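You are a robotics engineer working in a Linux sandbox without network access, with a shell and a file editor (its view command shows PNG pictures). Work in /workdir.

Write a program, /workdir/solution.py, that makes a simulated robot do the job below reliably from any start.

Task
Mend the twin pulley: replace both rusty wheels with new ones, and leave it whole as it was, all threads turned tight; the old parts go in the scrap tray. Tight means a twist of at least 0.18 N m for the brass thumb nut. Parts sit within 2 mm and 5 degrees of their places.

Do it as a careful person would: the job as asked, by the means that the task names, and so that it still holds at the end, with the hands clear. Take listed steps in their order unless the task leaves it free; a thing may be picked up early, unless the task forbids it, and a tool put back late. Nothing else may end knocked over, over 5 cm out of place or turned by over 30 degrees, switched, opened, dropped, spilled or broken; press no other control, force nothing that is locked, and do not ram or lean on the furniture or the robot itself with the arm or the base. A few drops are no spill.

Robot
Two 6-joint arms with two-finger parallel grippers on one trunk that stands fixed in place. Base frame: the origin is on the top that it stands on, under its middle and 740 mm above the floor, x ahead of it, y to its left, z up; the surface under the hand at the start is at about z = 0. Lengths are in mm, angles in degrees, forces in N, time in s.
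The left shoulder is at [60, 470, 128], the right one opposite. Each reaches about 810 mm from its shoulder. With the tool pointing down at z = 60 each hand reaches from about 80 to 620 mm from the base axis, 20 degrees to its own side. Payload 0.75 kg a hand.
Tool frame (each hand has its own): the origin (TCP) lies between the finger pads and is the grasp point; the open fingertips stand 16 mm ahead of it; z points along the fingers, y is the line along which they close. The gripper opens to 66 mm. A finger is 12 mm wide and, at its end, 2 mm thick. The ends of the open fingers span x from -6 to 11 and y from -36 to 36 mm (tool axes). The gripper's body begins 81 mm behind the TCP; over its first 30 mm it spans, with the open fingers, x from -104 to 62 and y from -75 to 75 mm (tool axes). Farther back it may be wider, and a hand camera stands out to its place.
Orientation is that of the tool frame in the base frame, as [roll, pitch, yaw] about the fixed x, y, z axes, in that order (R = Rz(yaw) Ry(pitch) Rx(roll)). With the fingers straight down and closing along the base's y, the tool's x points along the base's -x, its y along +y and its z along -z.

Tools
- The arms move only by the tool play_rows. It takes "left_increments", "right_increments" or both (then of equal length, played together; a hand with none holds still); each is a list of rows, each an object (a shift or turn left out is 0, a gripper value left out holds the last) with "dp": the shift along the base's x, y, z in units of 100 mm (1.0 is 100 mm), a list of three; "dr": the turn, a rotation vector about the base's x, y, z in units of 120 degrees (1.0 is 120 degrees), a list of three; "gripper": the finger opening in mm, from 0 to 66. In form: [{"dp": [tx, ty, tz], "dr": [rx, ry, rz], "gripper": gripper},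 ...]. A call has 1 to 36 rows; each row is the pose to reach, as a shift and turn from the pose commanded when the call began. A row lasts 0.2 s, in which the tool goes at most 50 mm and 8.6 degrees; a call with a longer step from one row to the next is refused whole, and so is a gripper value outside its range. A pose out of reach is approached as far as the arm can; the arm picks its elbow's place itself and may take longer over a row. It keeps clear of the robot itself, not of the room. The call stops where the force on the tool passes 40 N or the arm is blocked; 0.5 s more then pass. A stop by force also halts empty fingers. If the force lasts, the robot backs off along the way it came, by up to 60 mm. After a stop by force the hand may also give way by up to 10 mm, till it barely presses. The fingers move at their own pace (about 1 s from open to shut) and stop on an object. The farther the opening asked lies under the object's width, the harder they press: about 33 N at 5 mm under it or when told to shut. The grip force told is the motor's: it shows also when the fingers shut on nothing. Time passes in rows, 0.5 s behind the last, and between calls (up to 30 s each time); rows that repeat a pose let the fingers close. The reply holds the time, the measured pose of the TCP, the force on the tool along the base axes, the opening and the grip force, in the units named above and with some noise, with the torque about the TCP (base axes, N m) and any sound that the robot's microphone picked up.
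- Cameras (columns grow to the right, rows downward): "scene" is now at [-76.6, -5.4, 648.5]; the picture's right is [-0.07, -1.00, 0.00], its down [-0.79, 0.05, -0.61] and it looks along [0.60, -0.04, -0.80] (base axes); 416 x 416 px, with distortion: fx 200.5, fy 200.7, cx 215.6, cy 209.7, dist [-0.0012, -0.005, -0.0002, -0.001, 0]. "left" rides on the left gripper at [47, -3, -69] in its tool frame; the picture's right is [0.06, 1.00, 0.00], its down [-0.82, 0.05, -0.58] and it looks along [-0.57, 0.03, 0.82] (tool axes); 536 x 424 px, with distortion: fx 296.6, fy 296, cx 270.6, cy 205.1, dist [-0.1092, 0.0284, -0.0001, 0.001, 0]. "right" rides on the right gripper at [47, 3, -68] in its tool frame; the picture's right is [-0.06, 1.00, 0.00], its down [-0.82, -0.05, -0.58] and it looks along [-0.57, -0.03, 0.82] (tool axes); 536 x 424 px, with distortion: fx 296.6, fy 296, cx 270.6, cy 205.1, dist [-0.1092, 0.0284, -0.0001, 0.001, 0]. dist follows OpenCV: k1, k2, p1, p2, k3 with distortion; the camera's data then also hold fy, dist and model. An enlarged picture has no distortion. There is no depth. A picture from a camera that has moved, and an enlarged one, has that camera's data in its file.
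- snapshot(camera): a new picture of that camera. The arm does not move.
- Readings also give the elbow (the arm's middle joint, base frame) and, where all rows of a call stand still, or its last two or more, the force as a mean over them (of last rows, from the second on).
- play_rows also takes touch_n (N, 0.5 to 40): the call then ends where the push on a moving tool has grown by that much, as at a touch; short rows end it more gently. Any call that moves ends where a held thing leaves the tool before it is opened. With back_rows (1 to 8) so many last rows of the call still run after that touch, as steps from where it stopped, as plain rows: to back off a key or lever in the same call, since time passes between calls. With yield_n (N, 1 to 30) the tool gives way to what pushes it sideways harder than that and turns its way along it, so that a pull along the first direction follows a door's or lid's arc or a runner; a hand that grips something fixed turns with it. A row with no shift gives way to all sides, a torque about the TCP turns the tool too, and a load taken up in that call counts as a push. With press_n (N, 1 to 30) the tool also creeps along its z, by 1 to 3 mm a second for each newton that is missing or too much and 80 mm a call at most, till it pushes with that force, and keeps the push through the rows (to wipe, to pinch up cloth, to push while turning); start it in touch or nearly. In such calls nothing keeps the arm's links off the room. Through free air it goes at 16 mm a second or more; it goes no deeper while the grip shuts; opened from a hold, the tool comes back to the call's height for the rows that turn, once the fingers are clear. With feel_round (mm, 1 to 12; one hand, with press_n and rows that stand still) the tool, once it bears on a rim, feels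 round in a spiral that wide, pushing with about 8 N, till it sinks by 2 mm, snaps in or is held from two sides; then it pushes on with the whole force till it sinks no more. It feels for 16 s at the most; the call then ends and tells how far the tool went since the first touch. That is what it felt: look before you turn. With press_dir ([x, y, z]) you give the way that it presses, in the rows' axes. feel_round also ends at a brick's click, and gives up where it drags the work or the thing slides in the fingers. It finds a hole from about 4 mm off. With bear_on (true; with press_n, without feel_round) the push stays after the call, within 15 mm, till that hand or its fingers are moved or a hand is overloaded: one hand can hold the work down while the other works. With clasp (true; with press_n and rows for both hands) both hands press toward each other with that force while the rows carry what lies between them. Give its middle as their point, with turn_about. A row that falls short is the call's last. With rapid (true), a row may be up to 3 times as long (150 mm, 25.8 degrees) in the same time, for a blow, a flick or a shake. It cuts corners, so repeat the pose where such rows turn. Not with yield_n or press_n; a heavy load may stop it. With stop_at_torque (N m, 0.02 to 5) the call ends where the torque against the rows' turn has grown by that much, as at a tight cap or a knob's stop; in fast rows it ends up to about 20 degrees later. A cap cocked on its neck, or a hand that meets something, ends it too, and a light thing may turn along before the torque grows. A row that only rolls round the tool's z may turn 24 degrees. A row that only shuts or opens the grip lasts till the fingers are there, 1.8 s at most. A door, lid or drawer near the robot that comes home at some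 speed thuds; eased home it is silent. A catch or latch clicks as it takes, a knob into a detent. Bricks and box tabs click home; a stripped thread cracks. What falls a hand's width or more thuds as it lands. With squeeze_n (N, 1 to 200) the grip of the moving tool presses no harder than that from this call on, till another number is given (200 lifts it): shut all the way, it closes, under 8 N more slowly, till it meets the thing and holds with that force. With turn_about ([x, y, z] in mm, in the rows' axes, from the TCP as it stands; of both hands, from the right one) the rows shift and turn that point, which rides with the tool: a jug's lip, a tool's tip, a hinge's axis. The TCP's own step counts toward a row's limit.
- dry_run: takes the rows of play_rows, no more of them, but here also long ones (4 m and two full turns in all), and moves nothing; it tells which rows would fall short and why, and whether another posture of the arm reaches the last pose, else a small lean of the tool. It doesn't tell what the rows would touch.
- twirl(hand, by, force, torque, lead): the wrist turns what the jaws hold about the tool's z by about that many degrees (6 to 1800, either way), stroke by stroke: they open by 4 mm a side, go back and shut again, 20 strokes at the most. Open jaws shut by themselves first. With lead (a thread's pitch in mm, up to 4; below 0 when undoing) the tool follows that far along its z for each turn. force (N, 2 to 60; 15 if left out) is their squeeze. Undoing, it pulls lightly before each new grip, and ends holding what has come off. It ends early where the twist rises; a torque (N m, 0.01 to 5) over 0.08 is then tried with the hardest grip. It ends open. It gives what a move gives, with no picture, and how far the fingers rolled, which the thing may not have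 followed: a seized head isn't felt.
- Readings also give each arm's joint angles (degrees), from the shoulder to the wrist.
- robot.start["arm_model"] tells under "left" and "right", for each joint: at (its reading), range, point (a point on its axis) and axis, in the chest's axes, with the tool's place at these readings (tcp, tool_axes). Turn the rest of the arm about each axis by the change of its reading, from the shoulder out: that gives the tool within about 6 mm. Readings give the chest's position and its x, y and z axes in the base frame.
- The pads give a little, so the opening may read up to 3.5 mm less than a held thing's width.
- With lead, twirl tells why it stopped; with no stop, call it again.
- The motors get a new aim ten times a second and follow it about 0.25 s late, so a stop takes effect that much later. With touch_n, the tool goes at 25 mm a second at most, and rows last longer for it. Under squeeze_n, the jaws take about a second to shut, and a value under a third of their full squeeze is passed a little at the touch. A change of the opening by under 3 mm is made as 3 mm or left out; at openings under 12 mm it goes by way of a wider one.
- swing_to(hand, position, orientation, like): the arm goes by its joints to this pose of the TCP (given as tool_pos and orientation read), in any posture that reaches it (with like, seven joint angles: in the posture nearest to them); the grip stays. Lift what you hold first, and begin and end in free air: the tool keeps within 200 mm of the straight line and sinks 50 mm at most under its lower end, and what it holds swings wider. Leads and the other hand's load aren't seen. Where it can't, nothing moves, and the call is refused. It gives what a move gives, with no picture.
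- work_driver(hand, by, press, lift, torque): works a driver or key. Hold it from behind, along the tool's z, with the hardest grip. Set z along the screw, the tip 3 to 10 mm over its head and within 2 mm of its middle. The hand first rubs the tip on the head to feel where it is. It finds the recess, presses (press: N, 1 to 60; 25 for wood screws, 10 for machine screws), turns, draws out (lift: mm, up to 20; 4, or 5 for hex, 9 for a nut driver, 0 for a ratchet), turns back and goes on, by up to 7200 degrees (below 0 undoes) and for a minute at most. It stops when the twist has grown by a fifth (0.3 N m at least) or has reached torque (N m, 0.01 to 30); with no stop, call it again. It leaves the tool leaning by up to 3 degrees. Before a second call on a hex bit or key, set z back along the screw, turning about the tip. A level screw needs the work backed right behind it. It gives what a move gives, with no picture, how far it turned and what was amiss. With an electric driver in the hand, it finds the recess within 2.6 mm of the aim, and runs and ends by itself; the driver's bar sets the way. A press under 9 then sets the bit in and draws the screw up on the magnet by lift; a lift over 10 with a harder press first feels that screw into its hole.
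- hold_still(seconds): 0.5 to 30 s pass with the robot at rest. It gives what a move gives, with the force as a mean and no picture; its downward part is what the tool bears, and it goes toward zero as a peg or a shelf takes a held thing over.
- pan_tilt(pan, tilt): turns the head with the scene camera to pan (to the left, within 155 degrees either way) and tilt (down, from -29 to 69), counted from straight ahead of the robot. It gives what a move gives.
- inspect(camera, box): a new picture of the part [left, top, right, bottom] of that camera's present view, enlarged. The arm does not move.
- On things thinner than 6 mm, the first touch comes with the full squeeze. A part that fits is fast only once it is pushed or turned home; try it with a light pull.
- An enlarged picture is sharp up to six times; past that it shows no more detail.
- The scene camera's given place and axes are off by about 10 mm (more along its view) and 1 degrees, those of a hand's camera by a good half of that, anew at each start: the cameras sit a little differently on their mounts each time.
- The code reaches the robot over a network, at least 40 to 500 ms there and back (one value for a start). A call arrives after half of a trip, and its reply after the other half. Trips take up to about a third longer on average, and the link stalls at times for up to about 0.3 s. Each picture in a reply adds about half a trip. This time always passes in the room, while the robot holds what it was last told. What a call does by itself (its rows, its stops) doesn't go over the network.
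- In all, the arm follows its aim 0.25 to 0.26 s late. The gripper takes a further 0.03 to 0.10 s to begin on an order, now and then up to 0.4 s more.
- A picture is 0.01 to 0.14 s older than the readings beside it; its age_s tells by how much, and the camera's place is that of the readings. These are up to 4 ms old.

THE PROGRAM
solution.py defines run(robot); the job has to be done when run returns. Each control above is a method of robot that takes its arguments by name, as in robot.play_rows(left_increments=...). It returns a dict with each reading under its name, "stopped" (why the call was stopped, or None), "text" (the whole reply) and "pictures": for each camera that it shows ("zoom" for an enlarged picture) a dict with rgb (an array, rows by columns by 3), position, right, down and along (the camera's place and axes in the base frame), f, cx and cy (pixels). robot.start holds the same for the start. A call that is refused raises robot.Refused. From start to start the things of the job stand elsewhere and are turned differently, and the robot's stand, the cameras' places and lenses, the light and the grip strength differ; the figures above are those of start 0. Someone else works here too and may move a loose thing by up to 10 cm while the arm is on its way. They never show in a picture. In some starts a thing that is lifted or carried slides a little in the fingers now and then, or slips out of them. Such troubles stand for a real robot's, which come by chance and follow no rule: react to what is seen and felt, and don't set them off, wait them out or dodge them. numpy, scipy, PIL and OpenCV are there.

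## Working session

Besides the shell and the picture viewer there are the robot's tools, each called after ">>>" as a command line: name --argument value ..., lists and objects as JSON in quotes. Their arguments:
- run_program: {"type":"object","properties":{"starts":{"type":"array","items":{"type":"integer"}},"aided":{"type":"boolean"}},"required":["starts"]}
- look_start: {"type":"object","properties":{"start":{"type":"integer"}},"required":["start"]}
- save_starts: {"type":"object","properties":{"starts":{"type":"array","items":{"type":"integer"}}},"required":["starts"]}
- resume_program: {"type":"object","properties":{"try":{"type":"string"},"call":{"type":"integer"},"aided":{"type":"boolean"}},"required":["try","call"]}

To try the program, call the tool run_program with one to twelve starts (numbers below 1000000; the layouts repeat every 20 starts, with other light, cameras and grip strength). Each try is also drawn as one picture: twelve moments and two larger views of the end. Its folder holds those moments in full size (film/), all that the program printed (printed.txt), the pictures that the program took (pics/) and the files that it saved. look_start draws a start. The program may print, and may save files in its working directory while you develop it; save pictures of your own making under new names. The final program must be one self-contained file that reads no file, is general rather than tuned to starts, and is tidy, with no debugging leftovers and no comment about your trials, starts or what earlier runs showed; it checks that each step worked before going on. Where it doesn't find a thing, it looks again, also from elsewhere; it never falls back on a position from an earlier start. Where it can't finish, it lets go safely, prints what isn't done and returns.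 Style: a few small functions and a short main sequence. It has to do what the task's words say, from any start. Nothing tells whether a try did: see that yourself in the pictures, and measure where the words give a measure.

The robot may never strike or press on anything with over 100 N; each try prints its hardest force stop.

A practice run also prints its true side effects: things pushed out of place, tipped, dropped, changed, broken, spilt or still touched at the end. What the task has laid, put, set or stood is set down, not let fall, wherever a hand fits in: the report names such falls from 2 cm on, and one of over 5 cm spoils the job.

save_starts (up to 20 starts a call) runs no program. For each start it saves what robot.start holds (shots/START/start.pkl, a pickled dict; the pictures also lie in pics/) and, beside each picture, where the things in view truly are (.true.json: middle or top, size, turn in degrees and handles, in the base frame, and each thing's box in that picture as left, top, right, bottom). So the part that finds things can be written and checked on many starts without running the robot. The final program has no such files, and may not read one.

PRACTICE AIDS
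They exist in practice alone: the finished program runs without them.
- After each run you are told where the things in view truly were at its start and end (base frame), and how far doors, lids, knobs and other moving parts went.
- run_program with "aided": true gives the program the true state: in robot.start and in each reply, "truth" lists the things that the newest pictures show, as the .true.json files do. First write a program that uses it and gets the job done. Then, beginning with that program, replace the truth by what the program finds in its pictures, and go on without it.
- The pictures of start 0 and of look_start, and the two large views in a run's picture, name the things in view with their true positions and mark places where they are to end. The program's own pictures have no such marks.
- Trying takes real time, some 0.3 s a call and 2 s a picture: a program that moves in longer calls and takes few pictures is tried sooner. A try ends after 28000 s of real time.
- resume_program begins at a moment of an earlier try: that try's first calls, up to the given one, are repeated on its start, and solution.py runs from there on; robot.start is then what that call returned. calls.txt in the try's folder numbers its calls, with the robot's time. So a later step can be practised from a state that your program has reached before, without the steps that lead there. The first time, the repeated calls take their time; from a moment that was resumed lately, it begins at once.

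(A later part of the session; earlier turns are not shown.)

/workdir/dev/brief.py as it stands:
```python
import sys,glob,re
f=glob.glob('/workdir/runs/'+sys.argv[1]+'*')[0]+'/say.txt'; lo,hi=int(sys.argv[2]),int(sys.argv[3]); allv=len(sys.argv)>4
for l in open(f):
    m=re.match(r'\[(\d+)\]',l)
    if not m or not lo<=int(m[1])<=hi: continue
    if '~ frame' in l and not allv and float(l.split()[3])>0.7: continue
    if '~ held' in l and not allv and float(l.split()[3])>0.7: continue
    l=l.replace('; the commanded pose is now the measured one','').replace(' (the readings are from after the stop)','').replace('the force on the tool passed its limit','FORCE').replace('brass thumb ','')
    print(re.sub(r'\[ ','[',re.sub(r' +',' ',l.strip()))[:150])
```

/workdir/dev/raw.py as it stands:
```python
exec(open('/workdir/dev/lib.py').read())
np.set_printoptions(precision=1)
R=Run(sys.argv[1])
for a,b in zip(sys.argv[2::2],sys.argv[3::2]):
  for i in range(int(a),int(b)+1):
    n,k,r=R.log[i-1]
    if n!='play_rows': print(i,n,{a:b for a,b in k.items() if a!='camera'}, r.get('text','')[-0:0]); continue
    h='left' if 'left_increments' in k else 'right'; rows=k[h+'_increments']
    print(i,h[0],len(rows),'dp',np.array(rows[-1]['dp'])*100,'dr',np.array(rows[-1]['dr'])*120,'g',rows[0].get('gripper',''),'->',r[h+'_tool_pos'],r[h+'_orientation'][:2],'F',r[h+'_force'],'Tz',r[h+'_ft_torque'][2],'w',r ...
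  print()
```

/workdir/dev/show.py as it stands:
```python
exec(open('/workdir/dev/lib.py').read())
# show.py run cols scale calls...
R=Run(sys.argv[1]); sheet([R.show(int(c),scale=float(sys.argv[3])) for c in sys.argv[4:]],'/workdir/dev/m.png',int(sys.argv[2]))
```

```bash
cd /workdir && for r in "160 172" "194 201" "290 296" "402 409" "424 432"; do python3 dev/brief.py 015_start110 $r | cut -c1-110; echo; done; python3 dev/raw.py 015_start110 166 170 293 295 406 408 428 431| cut -c1-150; python3 dev/show.py 015_start110 3 0.8 195 196 197 403 404 405
```

```text
[165] line [0.1 0.8] 4.31 0.28
[167] take steel collar 20.80 [1.2 0.2 17.5] [-0.7 -0.2 4.8]
[169] SOUND heard: thud
[169] stopped stopped in row 7 (right hand): the held thing left the tool
[170] PRINT the steel collar slipped in the right hand

[194] ~ frame 0.00 [0. 0. 0.] [0. 0. -0.]
[196] afar [-1.3 -6.7] -3.00
[197] PRINT the right camera does not make out the pulley
[201] line [1.6 -2.8] -4.54 1.59

[290] ~ spot new wheel 0.99 [-3.8 5. 3.5] [0.3 -0.2 -0. ]
[291] line [-252.9 -0.6] 318.29 113.10
[292] line [-308.4 -27. ] 374.67 128.87
[293] line [-308.6 -27.3] 374.96 128.80
[294] line [-360.8 318.2] 84.42 32.84
[295] stopped stopped in row 8 (right hand): FORCE at 46 N
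[295] PRINT the right arm was stopped in row 8 (right hand): FORCE at 46 N

[402] ~ frame 0.00 [0. 0. 0.] [0. 0. -0.]
[404] afar [-4.3 -15.7] 0.00
[405] PRINT the right camera does not make out the pulley
[408] stopped stopped in row 5 (right hand): FORCE at 40 N
[408] PRINT the right arm was stopped in row 5 (right hand): FORCE at 40 N

[424] line [1. 0.3] 7.78 0.28
[428] take steel collar 20.60 [0.5 -0.9 16.9] [-0.7 0.5 1.9]
[430] stopped stopped in row 6 (right hand): the held thing left the tool
[431] PRINT the steel collar slipped in the right hand

166 r 2 dp [-0.2 -0.7 -5.1] dr [-0.6  0.2  0. ] g  -> [188.2, -40.4, 57.1] [178.2, 0.9] F [-0.5, 0.6, 3.6] Tz 0.05 w 38.9 
167 r 1 dp [0. 0. 0.] dr [0. 0. 0.] g 0.0 -> [188.1, -40.8, 57.1] [178.0, 0.8] F [-0.7, -0.2, 4.8] Tz 0.01 w 20.8 
168 r 11 dp [ 0.5  3.8 69.7] dr [ 2.  -0.4  0.2] g  -> [189.1, -39.9, 110.8] [178.1, 0.8] F [0.2, 0.1, -2.0] Tz 0.01 w 20.8 
169 r 13 dp [-319.7 -122.4   -8.5] dr [-1.2 -0.  50.7] g  -> [34.8, -98.7, 114.6] [178.2, 1.3] F [0.3, 2.4, 0.1] Tz 0.01 w 0.0 stopped in row 7 (right
170 r 5 dp [0. 0. 0.] dr [0. 0. 0.] g  -> [34.8, -98.4, 114.6] [178.2, 1.4] F [-1.0, -0.1, -0.9] Tz -0.03 w 0.0 

293 r 16 dp [-193.1 -124.7  161.6] dr [-41.    2.2 -16.3] g  -> [345.9, -473.4, 391.7] [174.5, 14.7] F [-2.0, 0.7, -2.3] Tz -0.02 w 65.9 
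294 r 16 dp [ 183.3 -152.  -285.7] dr [-12.7 -22.5 -10. ] g  -> [524.1, -621.2, 100.6] [-161.1, 6.7] F [-2.7, 0.9, -0.8] Tz -0.02 w 65.9 
295 r 18 dp [ -26.9  228.6 -274.9] dr [ 22.  -18.3  -8.3] g  -> [504.1, -570.1, 32.4] [-151.8, 12.1] F [-1.3, 0.4, 1.1] Tz -0.02 w 65.7 stopped in row

406 r 8 dp [  92.3  -26.3 -219.1] dr [  2.6  -2.8 -12.9] g  -> [265.0, -304.0, 62.6] [179.0, 4.3] F [0.3, -0.3, 0.6] Tz 0.0 w 20.8 
407 snapshot {} 
408 r 5 dp [-41.2  96.2 -61.3] dr [ 3.  -1.9  0.3] g  -> [235.4, -239.8, 17.6] [179.0, 6.1] F [-0.7, 0.0, 2.8] Tz -0.03 w 20.8 stopped in row 5 (right

428 r 1 dp [0. 0. 0.] dr [0. 0. 0.] g 0.0 -> [242.1, -252.3, 17.2] [178.4, 0.5] F [-0.7, 0.5, 1.9] Tz 0.01 w 20.6 
429 r 6 dp [  1.8   3.7 103.5] dr [ 1.3 -0.7  0.4] g  -> [242.1, -251.7, 112.8] [178.3, 0.6] F [-0.4, -0.7, -1.5] Tz 0.04 w 20.6 
430 r 9 dp [-65.1 210.8  -7.5] dr [-0.2  0.5 31.5] g  -> [206.4, -132.6, 109.8] [178.0, 0.9] F [0.1, -0.9, -0.5] Tz 0.0 w 0.0 stopped in row 6 (right 
431 r 5 dp [0. 0. 0.] dr [0. 0. 0.] g  -> [206.5, -132.3, 109.8] [178.0, 0.9] F [0.1, 0.2, 0.8] Tz 0.04 w 0.0 
Traceback (most recent call last):
  File "/workdir/dev/show.py", line 3, in <module>
    R=Run(sys.argv[1]); sheet([R.show(int(c),scale=float(sys.argv[3])) for c in sys.argv[4:]],'/workdir/dev/m.png',int(sys.argv[2]))
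                               ~~~~~~^^^^^^^^^^^^^^^^^^^^^^^^^^^^^^^^^
  File "<string>", line 27, in show
  File "<string>", line 25, in view
KeyError: 195
```

View /workdir/dev/m.png

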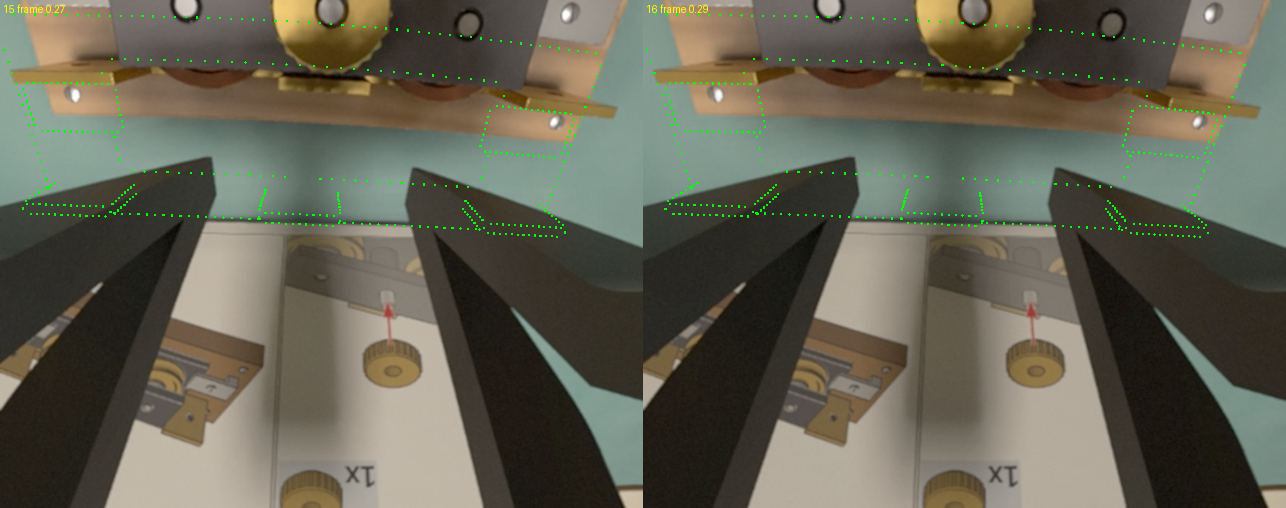

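```bash
cd /workdir && ls && ls src dev && cat build.sh && wc -l src/*.py && cat src/a_geom.py
```

```text
build.sh
dev
pics
runs
shots
solution.py
src
start0
dev:
a1.py
a10.py
a11.py
a3.py
a5.py
a6.py
a7.py
a8.py
a9.py
base.py
brief.py
e1.py
e2.py
e3.py
e4.py
e5.py
e6.py
fing.py
fing2.py
fitmodel.py
handeye.pkl
harness.py
jr.py
lib.py
m.png
m1.py
m2.png
m2.py
mont.py
nut.py
o0.png
o1.png
o10.png
o2.png
o3.png
o4.png
o5.png
o6.png
o7.png
o8.png
o9.png
raw.py
scenes0.png
scenes1.png
show.py
src_012
t2.py
t_scene.py
vis.py
x_nut.py

src:
a_geom.py
b_view.py
c_hand.py
d_bench.py
e_job.py
#!/bin/bash
cd /workdir
if [ "$1" = final ]; then cat src/[a-z]_*.py | grep -v '#D$' > solution.py; else cat src/[a-z]_*.py dev/harness.py $1 > solution.py; fi
python3 -c "import ast;ast.parse(open('solution.py').read())" && wc -l solution.py
  161 src/a_geom.py
  153 src/b_view.py
  255 src/c_hand.py
  196 src/d_bench.py
  365 src/e_job.py
 1130 total
"""Mend the twin pulley: take it apart, swap the rusty wheels for new ones and build it up again.

Poses are 4 x 4 matrices in mm and degrees.  The joint readings are only roughly true, so every fine move is
guided by a hand camera: edge models of the fingers, the pulley and the parts are fitted to its pictures.
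"""
from dataclasses import dataclass

import cv2
import numpy as np
from numpy.linalg import inv, norm
from scipy.spatial.transform import Rotation


class Trouble(Exception):
    """A step did not work."""


# ---------------------------------------------------------------- poses

def pose(p=(0, 0, 0), turn=np.eye(3)):
    T = np.eye(4)
    T[:3, :3], T[:3, 3] = turn, p
    return T


def spin(vector):
    return Rotation.from_rotvec(vector, degrees=True).as_matrix()


def rotvec(turn):
    return Rotation.from_matrix(turn).as_rotvec(degrees=True)


def upright(p, yaw=0.0):
    return pose(p, spin([0, 0, yaw]))


def raised(T, dz):
    return pose((0, 0, dz)) @ T


def apply(T, points):
    return np.asarray(points, float) @ T[:3, :3].T + T[:3, 3]


def yaw_of(T):
    return np.degrees(np.arctan2(T[1, 0], T[0, 0]))


def tilt_of(T):
    return np.degrees(np.arccos(np.clip(abs(T[2, 2]), 0, 1)))


def wrapped(angle, period=360):
    return (angle + period / 2) % period - period / 2


def between(A, B, share):
    turn = rotvec(B[:3, :3] @ A[:3, :3].T)
    return pose(A[:3, 3] + share * (B[:3, 3] - A[:3, 3]), spin(share * turn) @ A[:3, :3])


# ---------------------------------------------------------------- shapes

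def line(a, b, count):
    """Samples of a straight edge: rows of point and direction."""
    a, b = np.array(a, float), np.array(b, float)
    share = np.arange(1, count + 1)[:, None] / (count + 1)
    return np.c_[a + share * (b - a), np.tile((b - a) / norm(b - a), (count, 1))]


def ring(radius, z, count, x=0.0, y=0.0):
    angle = (np.arange(count) + 0.5) * 2 * np.pi / count
    c, s = np.cos(angle), np.sin(angle)
    return np.c_[x + radius * c, y + radius * s, z + 0 * c, -s, c, 0 * c]


def outline(box, step, posts=0):
    """The top edges of a box (x0, x1, y0, y1, z0, z1), and its upright edges down to a depth of posts."""
    x0, x1, y0, y1, _, z = box
    corners = np.array([(x0, y0, z), (x1, y0, z), (x1, y1, z), (x0, y1, z)])
    edges = [line(a, b, int(norm(b - a) / step)) for a, b in zip(corners, np.roll(corners, 1, 0))]
    return np.vstack(edges + [line(a, a - (0, 0, posts), int(posts / step)) for a in corners if posts])


@dataclass
class Shape:
    """Edges to look for, and the boxes and upright drums (x, y, radius, z0, z1) that hide edges."""
    edges: np.ndarray
    size: tuple
    boxes: tuple = ()
    drums: tuple = ()

    @property
    def round(self):
        return self.size[0] == self.size[1]

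    def gap(self, place, xy):
        """How far these points of the table lie from the shape's footprint."""
        local = (xy - place[:2, 3]) @ place[:2, :2]
        if self.round:
            return norm(local, axis=-1) - self.size[0] / 2
        outside = abs(local) - np.array(self.size[:2]) / 2
        return norm(outside.clip(0), axis=-1) + outside.max(-1).clip(None, 0)

    def hides(self, eye, points, skin=0.4):
        way = np.where(abs(eye - points) < 1e-9, 1e-9, eye - points)
        hit = np.zeros(len(points), bool)
        for box in self.boxes:
            t0, t1 = (np.array(box[0::2]) + skin - points) / way, (np.array(box[1::2]) - skin - points) / way
            hit |= np.minimum(t0, t1).max(1).clip(0) < np.maximum(t0, t1).min(1).clip(None, 1)
        for x, y, radius, z0, z1 in self.drums:
            off, run = points[:, :2] - (x, y), (way[:, :2] ** 2).sum(1)
            mid = -(off * way[:, :2]).sum(1) / run
            half = np.sqrt((mid ** 2 - ((off ** 2).sum(1) - (radius - skin) ** 2) / run).clip(0))
            t0, t1 = (z0 + skin - points[:, 2]) / way[:, 2], (z1 - skin - points[:, 2]) / way[:, 2]
            hit |= np.maximum(mid - half, np.minimum(t0, t1)).clip(0) < np.minimum(mid + half, np.maximum(t0, t1)).clip(None, 1)
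        return hit


def frame_shape():
    """The pulley's fixed frame: board, base plate, clamps, brass tabs, two pins and the threaded stud."""
    board, base = (-40, 39.7, -114.8, 114.8, 0, 20), (-26, 16.5, -75, 75, 20, 26.2)
    clamps = [(-17.9, -0.2, y, y + 35.7, 26, 29.3) for y in (-104.9, 69.2)]
    tabs = [(18.1, 21.9, y0, y1, 20, 56.6) for y0, y1 in ((-97.9, -65.4), (-13.9, 13.9), (65.4, 97.9))]
    edges = [outline(board, 4), outline(base, 5)] + [outline(b, 2.5) for b in clamps] + [outline(b, 2.5, 22) for b in tabs]
    drums = [(0, -PIN_Y, 4, 26, PIN_TOP), (0, PIN_Y, 4, 26, PIN_TOP), (0, 0, 8, 26, 49), (0, 0, 4, 49, STUD_TOP)]
    return Shape(np.vstack(edges), (80, 230, 57), (board, base, *clamps, *tabs), tuple(drums))


def disc_shape(radius, height, rings):
    edges = [ring(r, z, int(12 + 3 * r)) for r, z in rings]
    return Shape(np.vstack(edges), (2 * radius, 2 * radius, height), drums=((0, 0, radius, 0, height),))


def cover_shape():
    box = (-62, 62, -16.5, 16.5, 0, 8)
    return Shape(np.vstack([outline(box, 2.5)] + [ring(4.2, 8, 20, x) for x in (-PIN_Y, 0, PIN_Y)]), (124, 33, 8), (box,))


def tray_shape():
    rim = [line((-75, y, 28), (75, y, 28), 36) for y in (-60, 60)] + [line((x, -50, 28), (x, 50, 28), 30) for x in (-85, 85)]
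    return Shape(np.vstack(rim), (170, 120, 28))


def finger_corners(opening, side):
    """Outline of one finger as the hand camera sees it, in the tool frame: outer edge, tip, inner edge."""
    corners = np.array([(13.7, 12.6, -9), (8.7, 1.6, 16), (8.7, 0, 16), (-1.1, 0, 15.9), (-17.3, 4.5, -29.1)])
    return (corners + (0, opening / 2 - 0.05, 0)) * (1, side, 1)


def finger_shape(opening):
    both = [finger_corners(opening, side) for side in (-1, 1)]
    return Shape(np.vstack([line(c[i], c[i + 1], n) for c in both for i, n in ((0, 16), (2, 10), (3, 20))]), ())


PIN_Y, PIN_TOP, STUD_TOP, TRAY_FLOOR = 40.0, 57.0, 67.0, 4.0
FRAME, COVER, TRAY = frame_shape(), cover_shape(), tray_shape()
WHEEL = disc_shape(25, 12, [(25, 12), (25, 0), (19, 12), (4.2, 12)])
COLLAR = disc_shape(11, 8, [(11, 8), (4.3, 8)])
NUT = disc_shape(15, 14, [(14.15, 14), (4.35, 14)])
```

```bash
cd /workdir && cat src/b_view.py src/c_hand.py
```

```text
# ---------------------------------------------------------------- pictures

class View:
    """One picture with its camera; T is the camera's pose and blind marks pixels that the fingers cover."""
    PAD = 120

    def __init__(self, picture):
        self.rgb = np.asarray(picture["rgb"], np.float32)
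        u, _, v = np.linalg.svd(np.array([picture[k] for k in ("right", "down", "along")], float).T)
        self.T = pose(picture["position"], u @ v)
        self.f = np.array([picture["f"], picture.get("fy", picture["f"])])
        self.c = np.array([picture["cx"], picture["cy"]])
        self.dist = np.array(picture.get("dist", np.zeros(5)), float)
        self.size = np.array(self.rgb.shape[1::-1])
        self.tone = cv2.GaussianBlur(16 * np.sqrt(self.rgb + 6), (0, 0), 0.8)
        self.blind = np.zeros(self.rgb.shape[:2], np.uint8)
        self.edge_maps = None

    def project(self, points):
        """Pixels of points given in the camera's frame."""
        x, y = np.moveaxis(points[..., :2] / points[..., 2:].clip(1), -1, 0)
        k1, k2, p1, p2 = self.dist[:4]
        r = np.minimum(x * x + y * y, 2.0)
        gain = 1 + k1 * r + k2 * r * r
        return self.c + self.f * np.stack([x * gain + 2 * p1 * x * y + p2 * (r + 2 * x * x),
                                           y * gain + 2 * p2 * x * y + p1 * (r + 2 * y * y)], -1)

    def shows(self, pixels):
        index = pixels.clip(0, self.size - 1).astype(int)
        return (pixels > 3).all(-1) & (pixels < self.size - 4).all(-1) & (self.blind[index[..., 1], index[..., 0]] == 0)

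    def trace(self, T, edges):
        """Pixels of the edge samples of a thing whose pose in the camera's frame is T, and their normals."""
        pixels = self.project(apply(T, edges[:, :3]))
        way = self.project(apply(T, edges[:, :3] + 0.1 * edges[:, 3:])) - pixels
        return pixels, way[:, ::-1] * (-1, 1) / (norm(way, axis=1, keepdims=True) + 1e-12)

    def visible(self, shape, T, blockers):
        """The edge samples in sight; blockers are pairs of shape and pose in the camera's frame."""
        points = apply(T, shape.edges[:, :3])
        keep = self.shows(self.project(points))
        for other, place in [(shape, T), *blockers]:
            back = inv(place)
            keep &= ~other.hides(back[:3, 3], apply(back, points), 0.4 if other is shape else -0.7)
        return shape.edges[keep]

    def cross(self, pixels, normals, reach):
        """Distance along each normal to the likeliest edge, and that edge's contrast."""
        steps = np.arange(-reach - 1, reach + 1.01, 0.5)
        profile = 0
        for aside in range(-2, 3):
            at = (pixels + aside * normals[:, ::-1] * (1, -1))[:, None] + steps[:, None] * normals[:, None]
            profile += cv2.remap(self.tone, at.astype(np.float32), None, cv2.INTER_LINEAR, borderMode=cv2.BORDER_REPLICATE) / 5
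        slope, steps = norm(profile[:, 2:] - profile[:, :-2], axis=2), steps[2:-2]
        before, mid, after = slope[:, :-2], slope[:, 1:-1], slope[:, 2:]
        score = ((mid > before) & (mid >= after)) * np.sqrt(mid) * np.exp(-0.8 * (steps / reach) ** 2)
        best = np.arange(len(pixels)), score.argmax(1)
        fine = 0.25 * (before - after)[best] / np.minimum((before - 2 * mid + after)[best], -1e-6)
        return steps[best[1]] + fine.clip(-0.5, 0.5), mid[best] * (score[best] > 0)

    def fit(self, shape, guess, doubt, blockers=(), start=None):
        """Pose in the camera's frame that lays the shape's edges on the picture's, and the share that then agree.
        doubt tells how far off the guess may be: mm and degrees along and about the shape's own axes."""
        T, prior = guess if start is None else start, np.diag(1 / np.array(doubt, float) ** 2)
        for reach in (10, 6, 4, 3, 2):
            edges = self.visible(shape, T, blockers)
            if len(edges) < 12:
                return guess, 0.0
            pixels, normals = self.trace(T, edges)
            gap, contrast = self.cross(pixels, normals, reach)
            nudged = [self.project(apply(T @ pose(d[:3], spin(d[3:])), edges[:, :3])) for d in 0.01 * np.eye(6)]
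            slope = np.stack([((p - pixels) * normals).sum(1) / 0.01 for p in nudged], 1)
            gone = inv(guess) @ T
            gone, step = np.r_[gone[:3, 3], rotvec(gone[:3, :3])], np.zeros(6)
            for width in (reach / 2, reach / 3, *[reach / 5] * 4):
                weight = (contrast / 10).clip(0, 1) / (1 + ((gap - slope @ step) / width) ** 2) / (reach / 2) ** 2
                step = np.linalg.solve(slope.T * weight @ slope + prior, slope.T * weight @ gap - prior @ gone)
            T = T @ pose(step[:3], spin(step[3:]))
        return T, float(np.mean((abs(gap - slope @ step) < 1) & (contrast > 3)))

    def seek(self, shape, T, span, blockers=()):
        """The shift of up to span pixels at which the shape's edges meet the most contrast, with its score."""
        if self.edge_maps is None:
            gx, gy = cv2.Sobel(self.tone, -1, 1, 0) / 4, cv2.Sobel(self.tone, -1, 0, 1) / 4
            across = [norm(gx * np.cos(a) + gy * np.sin(a), axis=2).astype(np.float32) for a in np.arange(12) * np.pi / 12]
            maps = [np.sqrt((across[k] - across[k - 6] - 1).clip(0, 25)) * (self.blind == 0) for k in range(12)]
            self.edge_maps = [np.pad(cv2.GaussianBlur(m, (0, 0), 1.5), self.PAD) for m in maps]
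        pixels, normals = self.trace(T, self.visible(shape, T, blockers))
        bins = np.round(np.arctan2(normals[:, 1], normals[:, 0]) * 12 / np.pi).astype(int) % 12
        score = np.zeros((2 * span + 1,) * 2, np.float32)
        for (u, v), k in zip(np.round(pixels).astype(int) + self.PAD, bins):
            score += self.edge_maps[k][v - span:v + span + 1, u - span:u + span + 1]
        return np.array(np.unravel_index(score.argmax(), score.shape)[::-1]) - span, score.max() / max(len(pixels), 12)

    def search(self, shape, guess, doubt, span, blockers=(), rolls=(0,), scales=(1,)):
        """Like fit, for a guess that may be off by span pixels and by these turns and changes of distance."""
        fits, starts = [self.fit(shape, guess, doubt, blockers)], []
        if fits[0][1] > 0.85:
            return fits[0]
        for roll in rolls:
            for scale in scales:
                T = pose((scale - 1) * guess[:3, 3]) @ guess @ upright((0, 0, 0), roll)
                shift, score = self.seek(shape, T, span, blockers)
                depth = np.median(apply(T, shape.edges[:, :3])[:, 2])
                starts.append((score, pose((*(shift * depth / self.f), 0)) @ T))
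        fits += [self.fit(shape, guess, doubt, blockers, T) for _, T in sorted(starts, key=lambda s: -s[0])[:3]]
        return max(fits, key=lambda fit: fit[1])


class Plan:
    """Pictures redrawn as a map of the table: rows run along x, columns along y.  The mat is blue-green, so
    all that is warmer in colour stands on it.  The robot's own mast is left out."""
    CELL = 3.0
    GRID = np.stack(np.meshgrid(np.arange(-150, 680, CELL), np.arange(-720, 640, CELL), indexing="ij"), -1)

    def __init__(self, views, level=8.0):
        self.seen, warmth = np.zeros(self.GRID.shape[:2], bool), np.zeros(self.GRID.shape[:2])
        for view in views:
            points = apply(inv(view.T), np.insert(self.GRID, 2, level, axis=-1))
            pixels = view.project(points)
            seen = view.shows(pixels) & (points[..., 2] > 10)
            colour = cv2.remap(cv2.GaussianBlur(view.rgb, (0, 0), 1.0) + 6, pixels.astype(np.float32), None, cv2.INTER_LINEAR)
            warmth[seen] = np.log(colour[seen][:, 0] / colour[seen][:, 1])
            self.seen |= seen
        self.seen &= (self.GRID[..., 0] > 55) | (abs(self.GRID[..., 1]) > 65)
        warmth -= np.percentile(warmth[self.seen], 25)
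        self.filled = ((warmth - 0.09) / 0.12).clip(0, 1) * self.seen
        self.red = ((warmth - 0.7) / 0.2).clip(0, 1) * self.seen

    def match(self, layer, shape, yaw):
        """For each cell, how well the shape's footprint stands out there in the layer: 1 is perfect."""
        rim, skip = 5 + 0.1 * shape.size[1], 0.3 * shape.size[2]
        steps = np.arange(-int(max(shape.size) / 3.5 + 3), int(max(shape.size) / 3.5 + 3) + 1) * self.CELL
        gap = shape.gap(upright((0, 0, 0), yaw), np.stack(np.meshgrid(steps, steps, indexing="ij"), -1))
        means = []
        for kernel, layer in ((gap < -1, layer), ((gap > skip) & (gap < skip + rim), self.filled)):
            kernel = (kernel / kernel.sum()).astype(np.float32)
            total, seen = (cv2.filter2D(a.astype(np.float32), -1, kernel, borderType=cv2.BORDER_CONSTANT) for a in (layer, self.seen))
            means.append(np.where(seen > 0.5, total / seen.clip(0.1), np.nan))
        return np.nan_to_num(means[0] - means[1], nan=-1.0)

    def find(self, shape, red=False, yaw=0.0, bonus=0.0):
        """Likely places of a thing, the best first; yaw tells its two ends apart."""
        layer = self.red if red else self.filled * (1 - 0.7 * self.red)
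        yaws = [yaw] if shape.round else yaw + np.arange(-90, 90, 3.0)
        scores = np.array([self.match(layer, shape, a) for a in yaws])
        best, places = scores.max(0) + bonus, []
        while best.max() > 0.45 and len(places) < 4:
            cell = np.unravel_index(best.argmax(), best.shape)
            places.append(upright((*self.GRID[cell], 0), yaws[scores[:, cell[0], cell[1]].argmax()]))
            best[shape.gap(places[-1], self.GRID) < shape.size[1] / 2 - 6] = 0
        return places


# ---------------------------------------------------------------- the arms

JOINTS = [0, 1, 3, 4, 5, 6]
DEAD_BAND, DEAD_BAND_PER_MM = np.array([0.24, 0.17, 0.3, 0.11, 0.13, 0.3]), np.array([0, 12, 6, 0, 0, 0]) / 1e4
TIP, HOVER, WIDE_OPEN = 16.0, 112.0, 66.0


def pointing_down(p, yaw=0.0):
    """A tool pose with the fingers down; yaw is the way that the hand camera faces."""
    return pose(p, spin([0, 0, yaw]) @ np.diag([-1.0, 1.0, -1.0]))


class Chain:
    """Kinematics of one arm."""

    def __init__(self, start, name):
        model, chest = start["arm_model"][name], np.array(start["chest position"])
        self.at, self.range = np.array(model["at"])[JOINTS], np.array(model["range"], float)[JOINTS]
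        self.range[5] = -np.inf, np.inf
        self.points = np.array(model["point"])[JOINTS] + chest
        self.axes = np.array([a / norm(a) for a in np.array(model["axis"])[JOINTS]])
        u, _, v = np.linalg.svd(np.array(model["tool_axes"]).T)
        self.tool = pose(np.array(model["tcp"]) + chest, u @ v)

    def forward(self, angles):
        """The tool's pose, and how it shifts and turns per degree of each joint."""
        T, axes, points = np.eye(4), [], []
        for axis, point, turn in zip(self.axes, self.points, spin(self.axes * (angles - self.at)[:, None])):
            axes.append(T[:3, :3] @ axis)
            points.append(apply(T, point))
            T = T @ pose(point - turn @ point, turn)
        T = T @ self.tool
        return T, np.c_[np.radians(np.cross(axes, T[:3, 3] - points)), axes].T

    def solve(self, T, angles):
        """Joint angles near the given ones for a tool pose, or as close to it as the arm gets."""
        for _ in range(40):
            now, jacobian = self.forward(angles)
            miss = np.r_[T[:3, 3] - now[:3, 3], rotvec(T[:3, :3] @ now[:3, :3].T)]
            if abs(miss).max() < 0.003:
                break
            step = np.linalg.solve(jacobian.T @ jacobian + 0.003 * np.eye(6), jacobian.T @ miss)
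            angles = np.clip(angles + step * min(1, 15 / abs(step).max()), *self.range.T)
        return angles


class Hand:
    """One arm with its gripper and camera.  Poses given and returned are true ones, as far as they are known:
    shift and bend correct the readings, lead is how far each joint's command is ahead of the joint."""

    def __init__(self, robot, name):
        self.robot, self.name, self.side = robot, name, 1 if name == "left" else -1
        self.chain = Chain(robot.start, name)
        self.shoulder = self.chain.points[1, :2]
        self.stated_mount = self.mount = inv(self.chain.tool) @ View(robot.start["pictures"][name]).T
        self.shift, self.bend, self.lead = np.zeros(3), np.zeros(6), np.zeros(6)
        self.part, self.held, self.width = None, np.eye(4), 0.0
        self.read(robot.start)
        self.command = self.chain.solve(pointing_down(self.tool[:3, 3]), self.angles)

    def read(self, reply):
        name = self.name
        turn = Rotation.from_euler("xyz", reply[name + "_orientation"], degrees=True).as_matrix()
        self.angles = self.chain.solve(pose(reply[name + "_tool_pos"], turn), np.array(reply[name + "_joint angles"])[JOINTS])
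        self.opening, self.push, self.twist = reply[name + "_grip_width"], reply[name + "_force"][2], reply[name + "_ft_torque"][2]
        self.force = np.array(reply[name + "_force"])  #D

    @property
    def tool(self):
        return pose(self.shift) @ self.chain.forward(self.angles + self.bend)[0]

    @property
    def load(self):
        """The pose of the held part, or of the tool if it is empty."""
        return self.tool @ self.held

    def angles_for(self, T, near):
        return self.chain.solve(pose(-self.shift) @ T, near + self.bend) - self.bend

    def distance(self, xy):
        return norm(xy - self.shift[:2] - self.shoulder, axis=-1)

    def bearing(self, xy):
        way = xy - self.shift[:2] - self.shoulder
        return np.degrees(np.arctan2(way[1], way[0]))

    def rates(self):
        """How the load shifts per degree of each joint."""
        T, jacobian = self.chain.forward(self.angles + self.bend)
        return jacobian[:3] + np.radians(np.cross(jacobian[3:].T, T[:3, :3] @ self.held[:3, 3])).T

    def above(self, T, height):
        """The pose from which a dip by this height ends at T."""
        pivot = pose(self.chain.points[1] + self.shift)
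        x, y = (T - pivot)[:2, 3]
        return pivot @ pose(turn=spin(np.degrees(height / (x * x + y * y)) * np.array([y, -x, 0]))) @ inv(pivot) @ T

    def correct(self, camera):
        """Take this as the camera's true pose at the present readings."""
        tool = camera @ inv(self.mount)
        for _ in range(3):
            T, jacobian = self.chain.forward(self.angles + self.bend)
            self.bend[3:] += np.linalg.solve(jacobian[3:, 3:], rotvec(tool[:3, :3] @ T[:3, :3].T))
        self.shift = tool[:3, 3] - self.chain.forward(self.angles + self.bend)[0][:3, 3]

    def look(self):
        """A picture from the hand's camera; it also shows how a held part lies in the fingers."""
        view = View(self.robot.snapshot(camera=self.name)["pictures"][self.name])
        angles = self.chain.solve(view.T @ inv(self.stated_mount), self.angles)
        self.angles, self.lead = angles, self.lead + self.angles - angles
        view.T = self.tool @ self.mount
        for side in (-1, 1):
            pixels = view.project(apply(inv(self.mount), finger_corners(self.opening, side)))
            pixels[[0, 4]] += 4 * (pixels[[0, 4]] - pixels[[1, 3]])
            cv2.fillConvexPoly(view.blind, cv2.convexHull(pixels.astype(np.int32)), 1)
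        view.blind = cv2.dilate(view.blind, np.ones((9, 9), np.uint8))
        if self.part:
            T, agree = view.search(self.part.shape, inv(self.mount) @ self.held, (3, 1, 2, 1, 2.5, 1), 35)
            trace('held', view, self.part.shape, T, agree, self.mount @ T, self.held)  #D
            if agree > 0.45:
                self.held = self.mount @ T
        return view

    def calibrate(self):
        """Find how the camera sits on the hand from where it sees the fingers."""
        view = View(self.robot.snapshot(camera=self.name)["pictures"][self.name])
        T, agree = view.search(finger_shape(self.opening), inv(self.stated_mount), (8, 8, 8, 0.5, 0.5, 0.5), 60,
                               scales=np.arange(0.82, 1.2, 0.03))
        say('mount', self.name, round(agree, 2), inv(T)[:3, 3])  #D
        if agree > 0.7:
            self.mount = inv(T)
        return agree > 0.7

    def play(self, steps, opening=None, **options):
        """Play rows that change the joints' commands by these steps, each counted from the present command."""
        origin = self.command
        for first in range(0, len(steps), 36):
            start, slack, rows = self.chain.forward(self.command)[0], self.command - self.angles - self.lead, []
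            for step in steps[first:first + 36]:
                self.command = origin + step
                T = self.chain.forward(self.command)[0]
                rows.append({"dp": list((T[:3, 3] - start[:3, 3]) / 100), "dr": list(rotvec(T[:3, :3] @ start[:3, :3].T) / 120)})
            if opening is not None:
                rows[0]["gripper"] = float(opening)
            reply = self.robot.play_rows(**{self.name + "_increments": rows}, **options)
            self.read(reply)
            self.lead = self.command - self.angles - slack
            if reply["stopped"]:
                say('stopped', reply["stopped"])  #D
                self.command, self.lead = self.angles, np.zeros(6)
            if self.part and self.part.state != "seated" and self.opening < self.width - 4:
                self.lose()
            if reply["stopped"]:
                raise Trouble(f"the {self.name} arm was {reply['stopped']}")

    def lose(self):
        """Deal with a part that has moved in the fingers or left them."""
        part, self.part = self.part, None
        self.play([np.zeros(6)] * 5)
        part.state, part.place = "lost", upright((*self.load[:2, 3], 0), yaw_of(self.load))
        self.part, self.held, self.width = (part, self.held, self.opening) if self.opening > 4 else (None, np.eye(4), 0.0)
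        raise Trouble(f"the {part.name} slipped in the {self.name} hand")

    def drive(self, path, pressing=False, **options):
        """Take the joints through these angles.  Each command leads its joint by the dead band of its friction;
        a greater lead, which presses on something, is kept only if asked for."""
        steps, lead, angles, easing = [], self.lead, self.angles, 0 if pressing else 1
        band = DEAD_BAND + DEAD_BAND_PER_MM * norm(self.chain.forward(path[-1])[0][:2, 3] - self.shoulder)
        for target in path:
            lead = np.clip(lead + 4 * (target - angles), np.minimum(-band, lead + easing), np.maximum(band, lead - easing))
            steps.append(target - self.angles + lead - self.lead)
            angles = target
        self.play(steps, **options)
        if not pressing:
            self.lead = (self.lead.clip(-band, band) + lead) / 2

    def move(self, goal, pace=45.0, **options):
        """Take the tool straight to the goal at up to pace mm a row; the wrist rolls the way that its range allows."""
        start, way, shares = self.tool, [self.angles], np.linspace(0, 1, 13)
        for share in shares[1:]:
            way.append(self.angles_for(between(start, goal, share), way[-1]))
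        way = np.array(way)
        way[:, 5] = np.linspace(way[0, 5], wrapped(way[-1, 5]), len(way))
        turn = abs(way[-1] - way[0])[[0, 5]].sum() + tilt_of(inv(start) @ goal)
        count = int(1.5 * max(norm(goal[:3, 3] - start[:3, 3]) / pace, turn / 20)) + 2
        time = np.arange(1, count + 1) / count
        path = np.array([np.interp(time * time * (3 - 2 * time), shares, joint) for joint in way.T]).T
        self.drive(path, rapid=True, **options)

    def carry(self, goal, pace=45.0):
        self.move(goal @ inv(self.held), pace)

    def nudge(self, aside=(0, 0), down=0.0, pressing=True):
        """Shift the load a little, sideways by the wrist and down by the shoulder: a joint on its own goes
        exactly where several would stick and slip."""
        rates, step = self.rates(), np.zeros(6)
        step[3:5], step[1] = np.linalg.solve(rates[:2, 3:5], aside), -down / rates[2, 1]
        self.drive([self.angles + step / 2, self.angles + step], pressing)

    def feel(self, depth, force=6.0):
        """Dip by depth in small steps, or rise if it is negative; tells whether something resisted on the way."""
        way, goal, free, step = np.sign(depth), self.load[2, 3] - depth, self.push, self.distance(self.load[:2, 3]) / 110
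        for _ in range(int(abs(depth) / step) + 4):
            left = way * (self.load[2, 3] - goal)
            if left < 0.7:
                return False
            self.nudge(down=way * min(left, step))
            if way * (self.push - free) > force:
                break
        say('felt', self.load[2, 3] - goal, self.force)  #D
        self.nudge(pressing=False)
        return True

    def line_up(self, goal, look, gap, tolerance):
        """Hold the load about gap over the goal, and nudge it until a look shows that a dip will end there."""
        self.carry(self.above(goal, gap + 2), pace=12)
        for _ in range(8):
            look()
            height = self.load[2, 3] - goal[2, 3]
            aim = self.above(goal, height)
            miss, askew = (aim - self.load)[:2, 3], norm(rotvec((inv(aim) @ self.load)[:3, :3]))
            say('line', miss, height, askew)  #D
            if not gap - 2.5 < height < gap + 9 or askew > 2 or norm(miss) > 6:
                self.carry(self.above(goal, gap + 2))
            elif norm(miss) > tolerance:
                self.nudge(miss, max(0, height - gap - 1), pressing=False)
            else:
                break

    def roll(self, by, pace=22.0):
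        """Turn the last joint alone, counter-clockwise from above; a push or pull stays as it is."""
        count = int(abs(by) / pace) + 1
        step = np.eye(6)[5] * by * np.sign(self.chain.forward(self.angles)[1][5, 5]) / count
        self.play([step * i for i in range(1, count + 1)], rapid=pace > 8)

    def rise(self, pace=45.0):
        """Go straight up to the height at which the hand travels."""
        if self.tool[2, 3] < HOVER - 8:
            self.move(raised(self.tool, HOVER - self.tool[2, 3]), pace)

    def take(self, part, facing):
        """Shut the fingers on a part that lies between them."""
        self.play([np.zeros(6)], opening=0)
        say('take', part.name, self.opening, (inv(self.tool) @ part.place)[:3, 3], self.force)  #D
        if not -5 < self.opening - part.shape.size[1] < 2.5:
            self.play([np.zeros(6)], opening=part.opening)
            raise Trouble(f"the {self.name} hand missed the {part.name}")
        self.part, self.width, self.held = part, self.opening, inv(self.tool) @ upright(part.place[:3, 3], facing)
        self.held[1, 3] = 0

    def release(self):
        part, self.part, self.held = self.part, None, np.eye(4)
        self.play([np.zeros(6)], opening=part.opening)
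```

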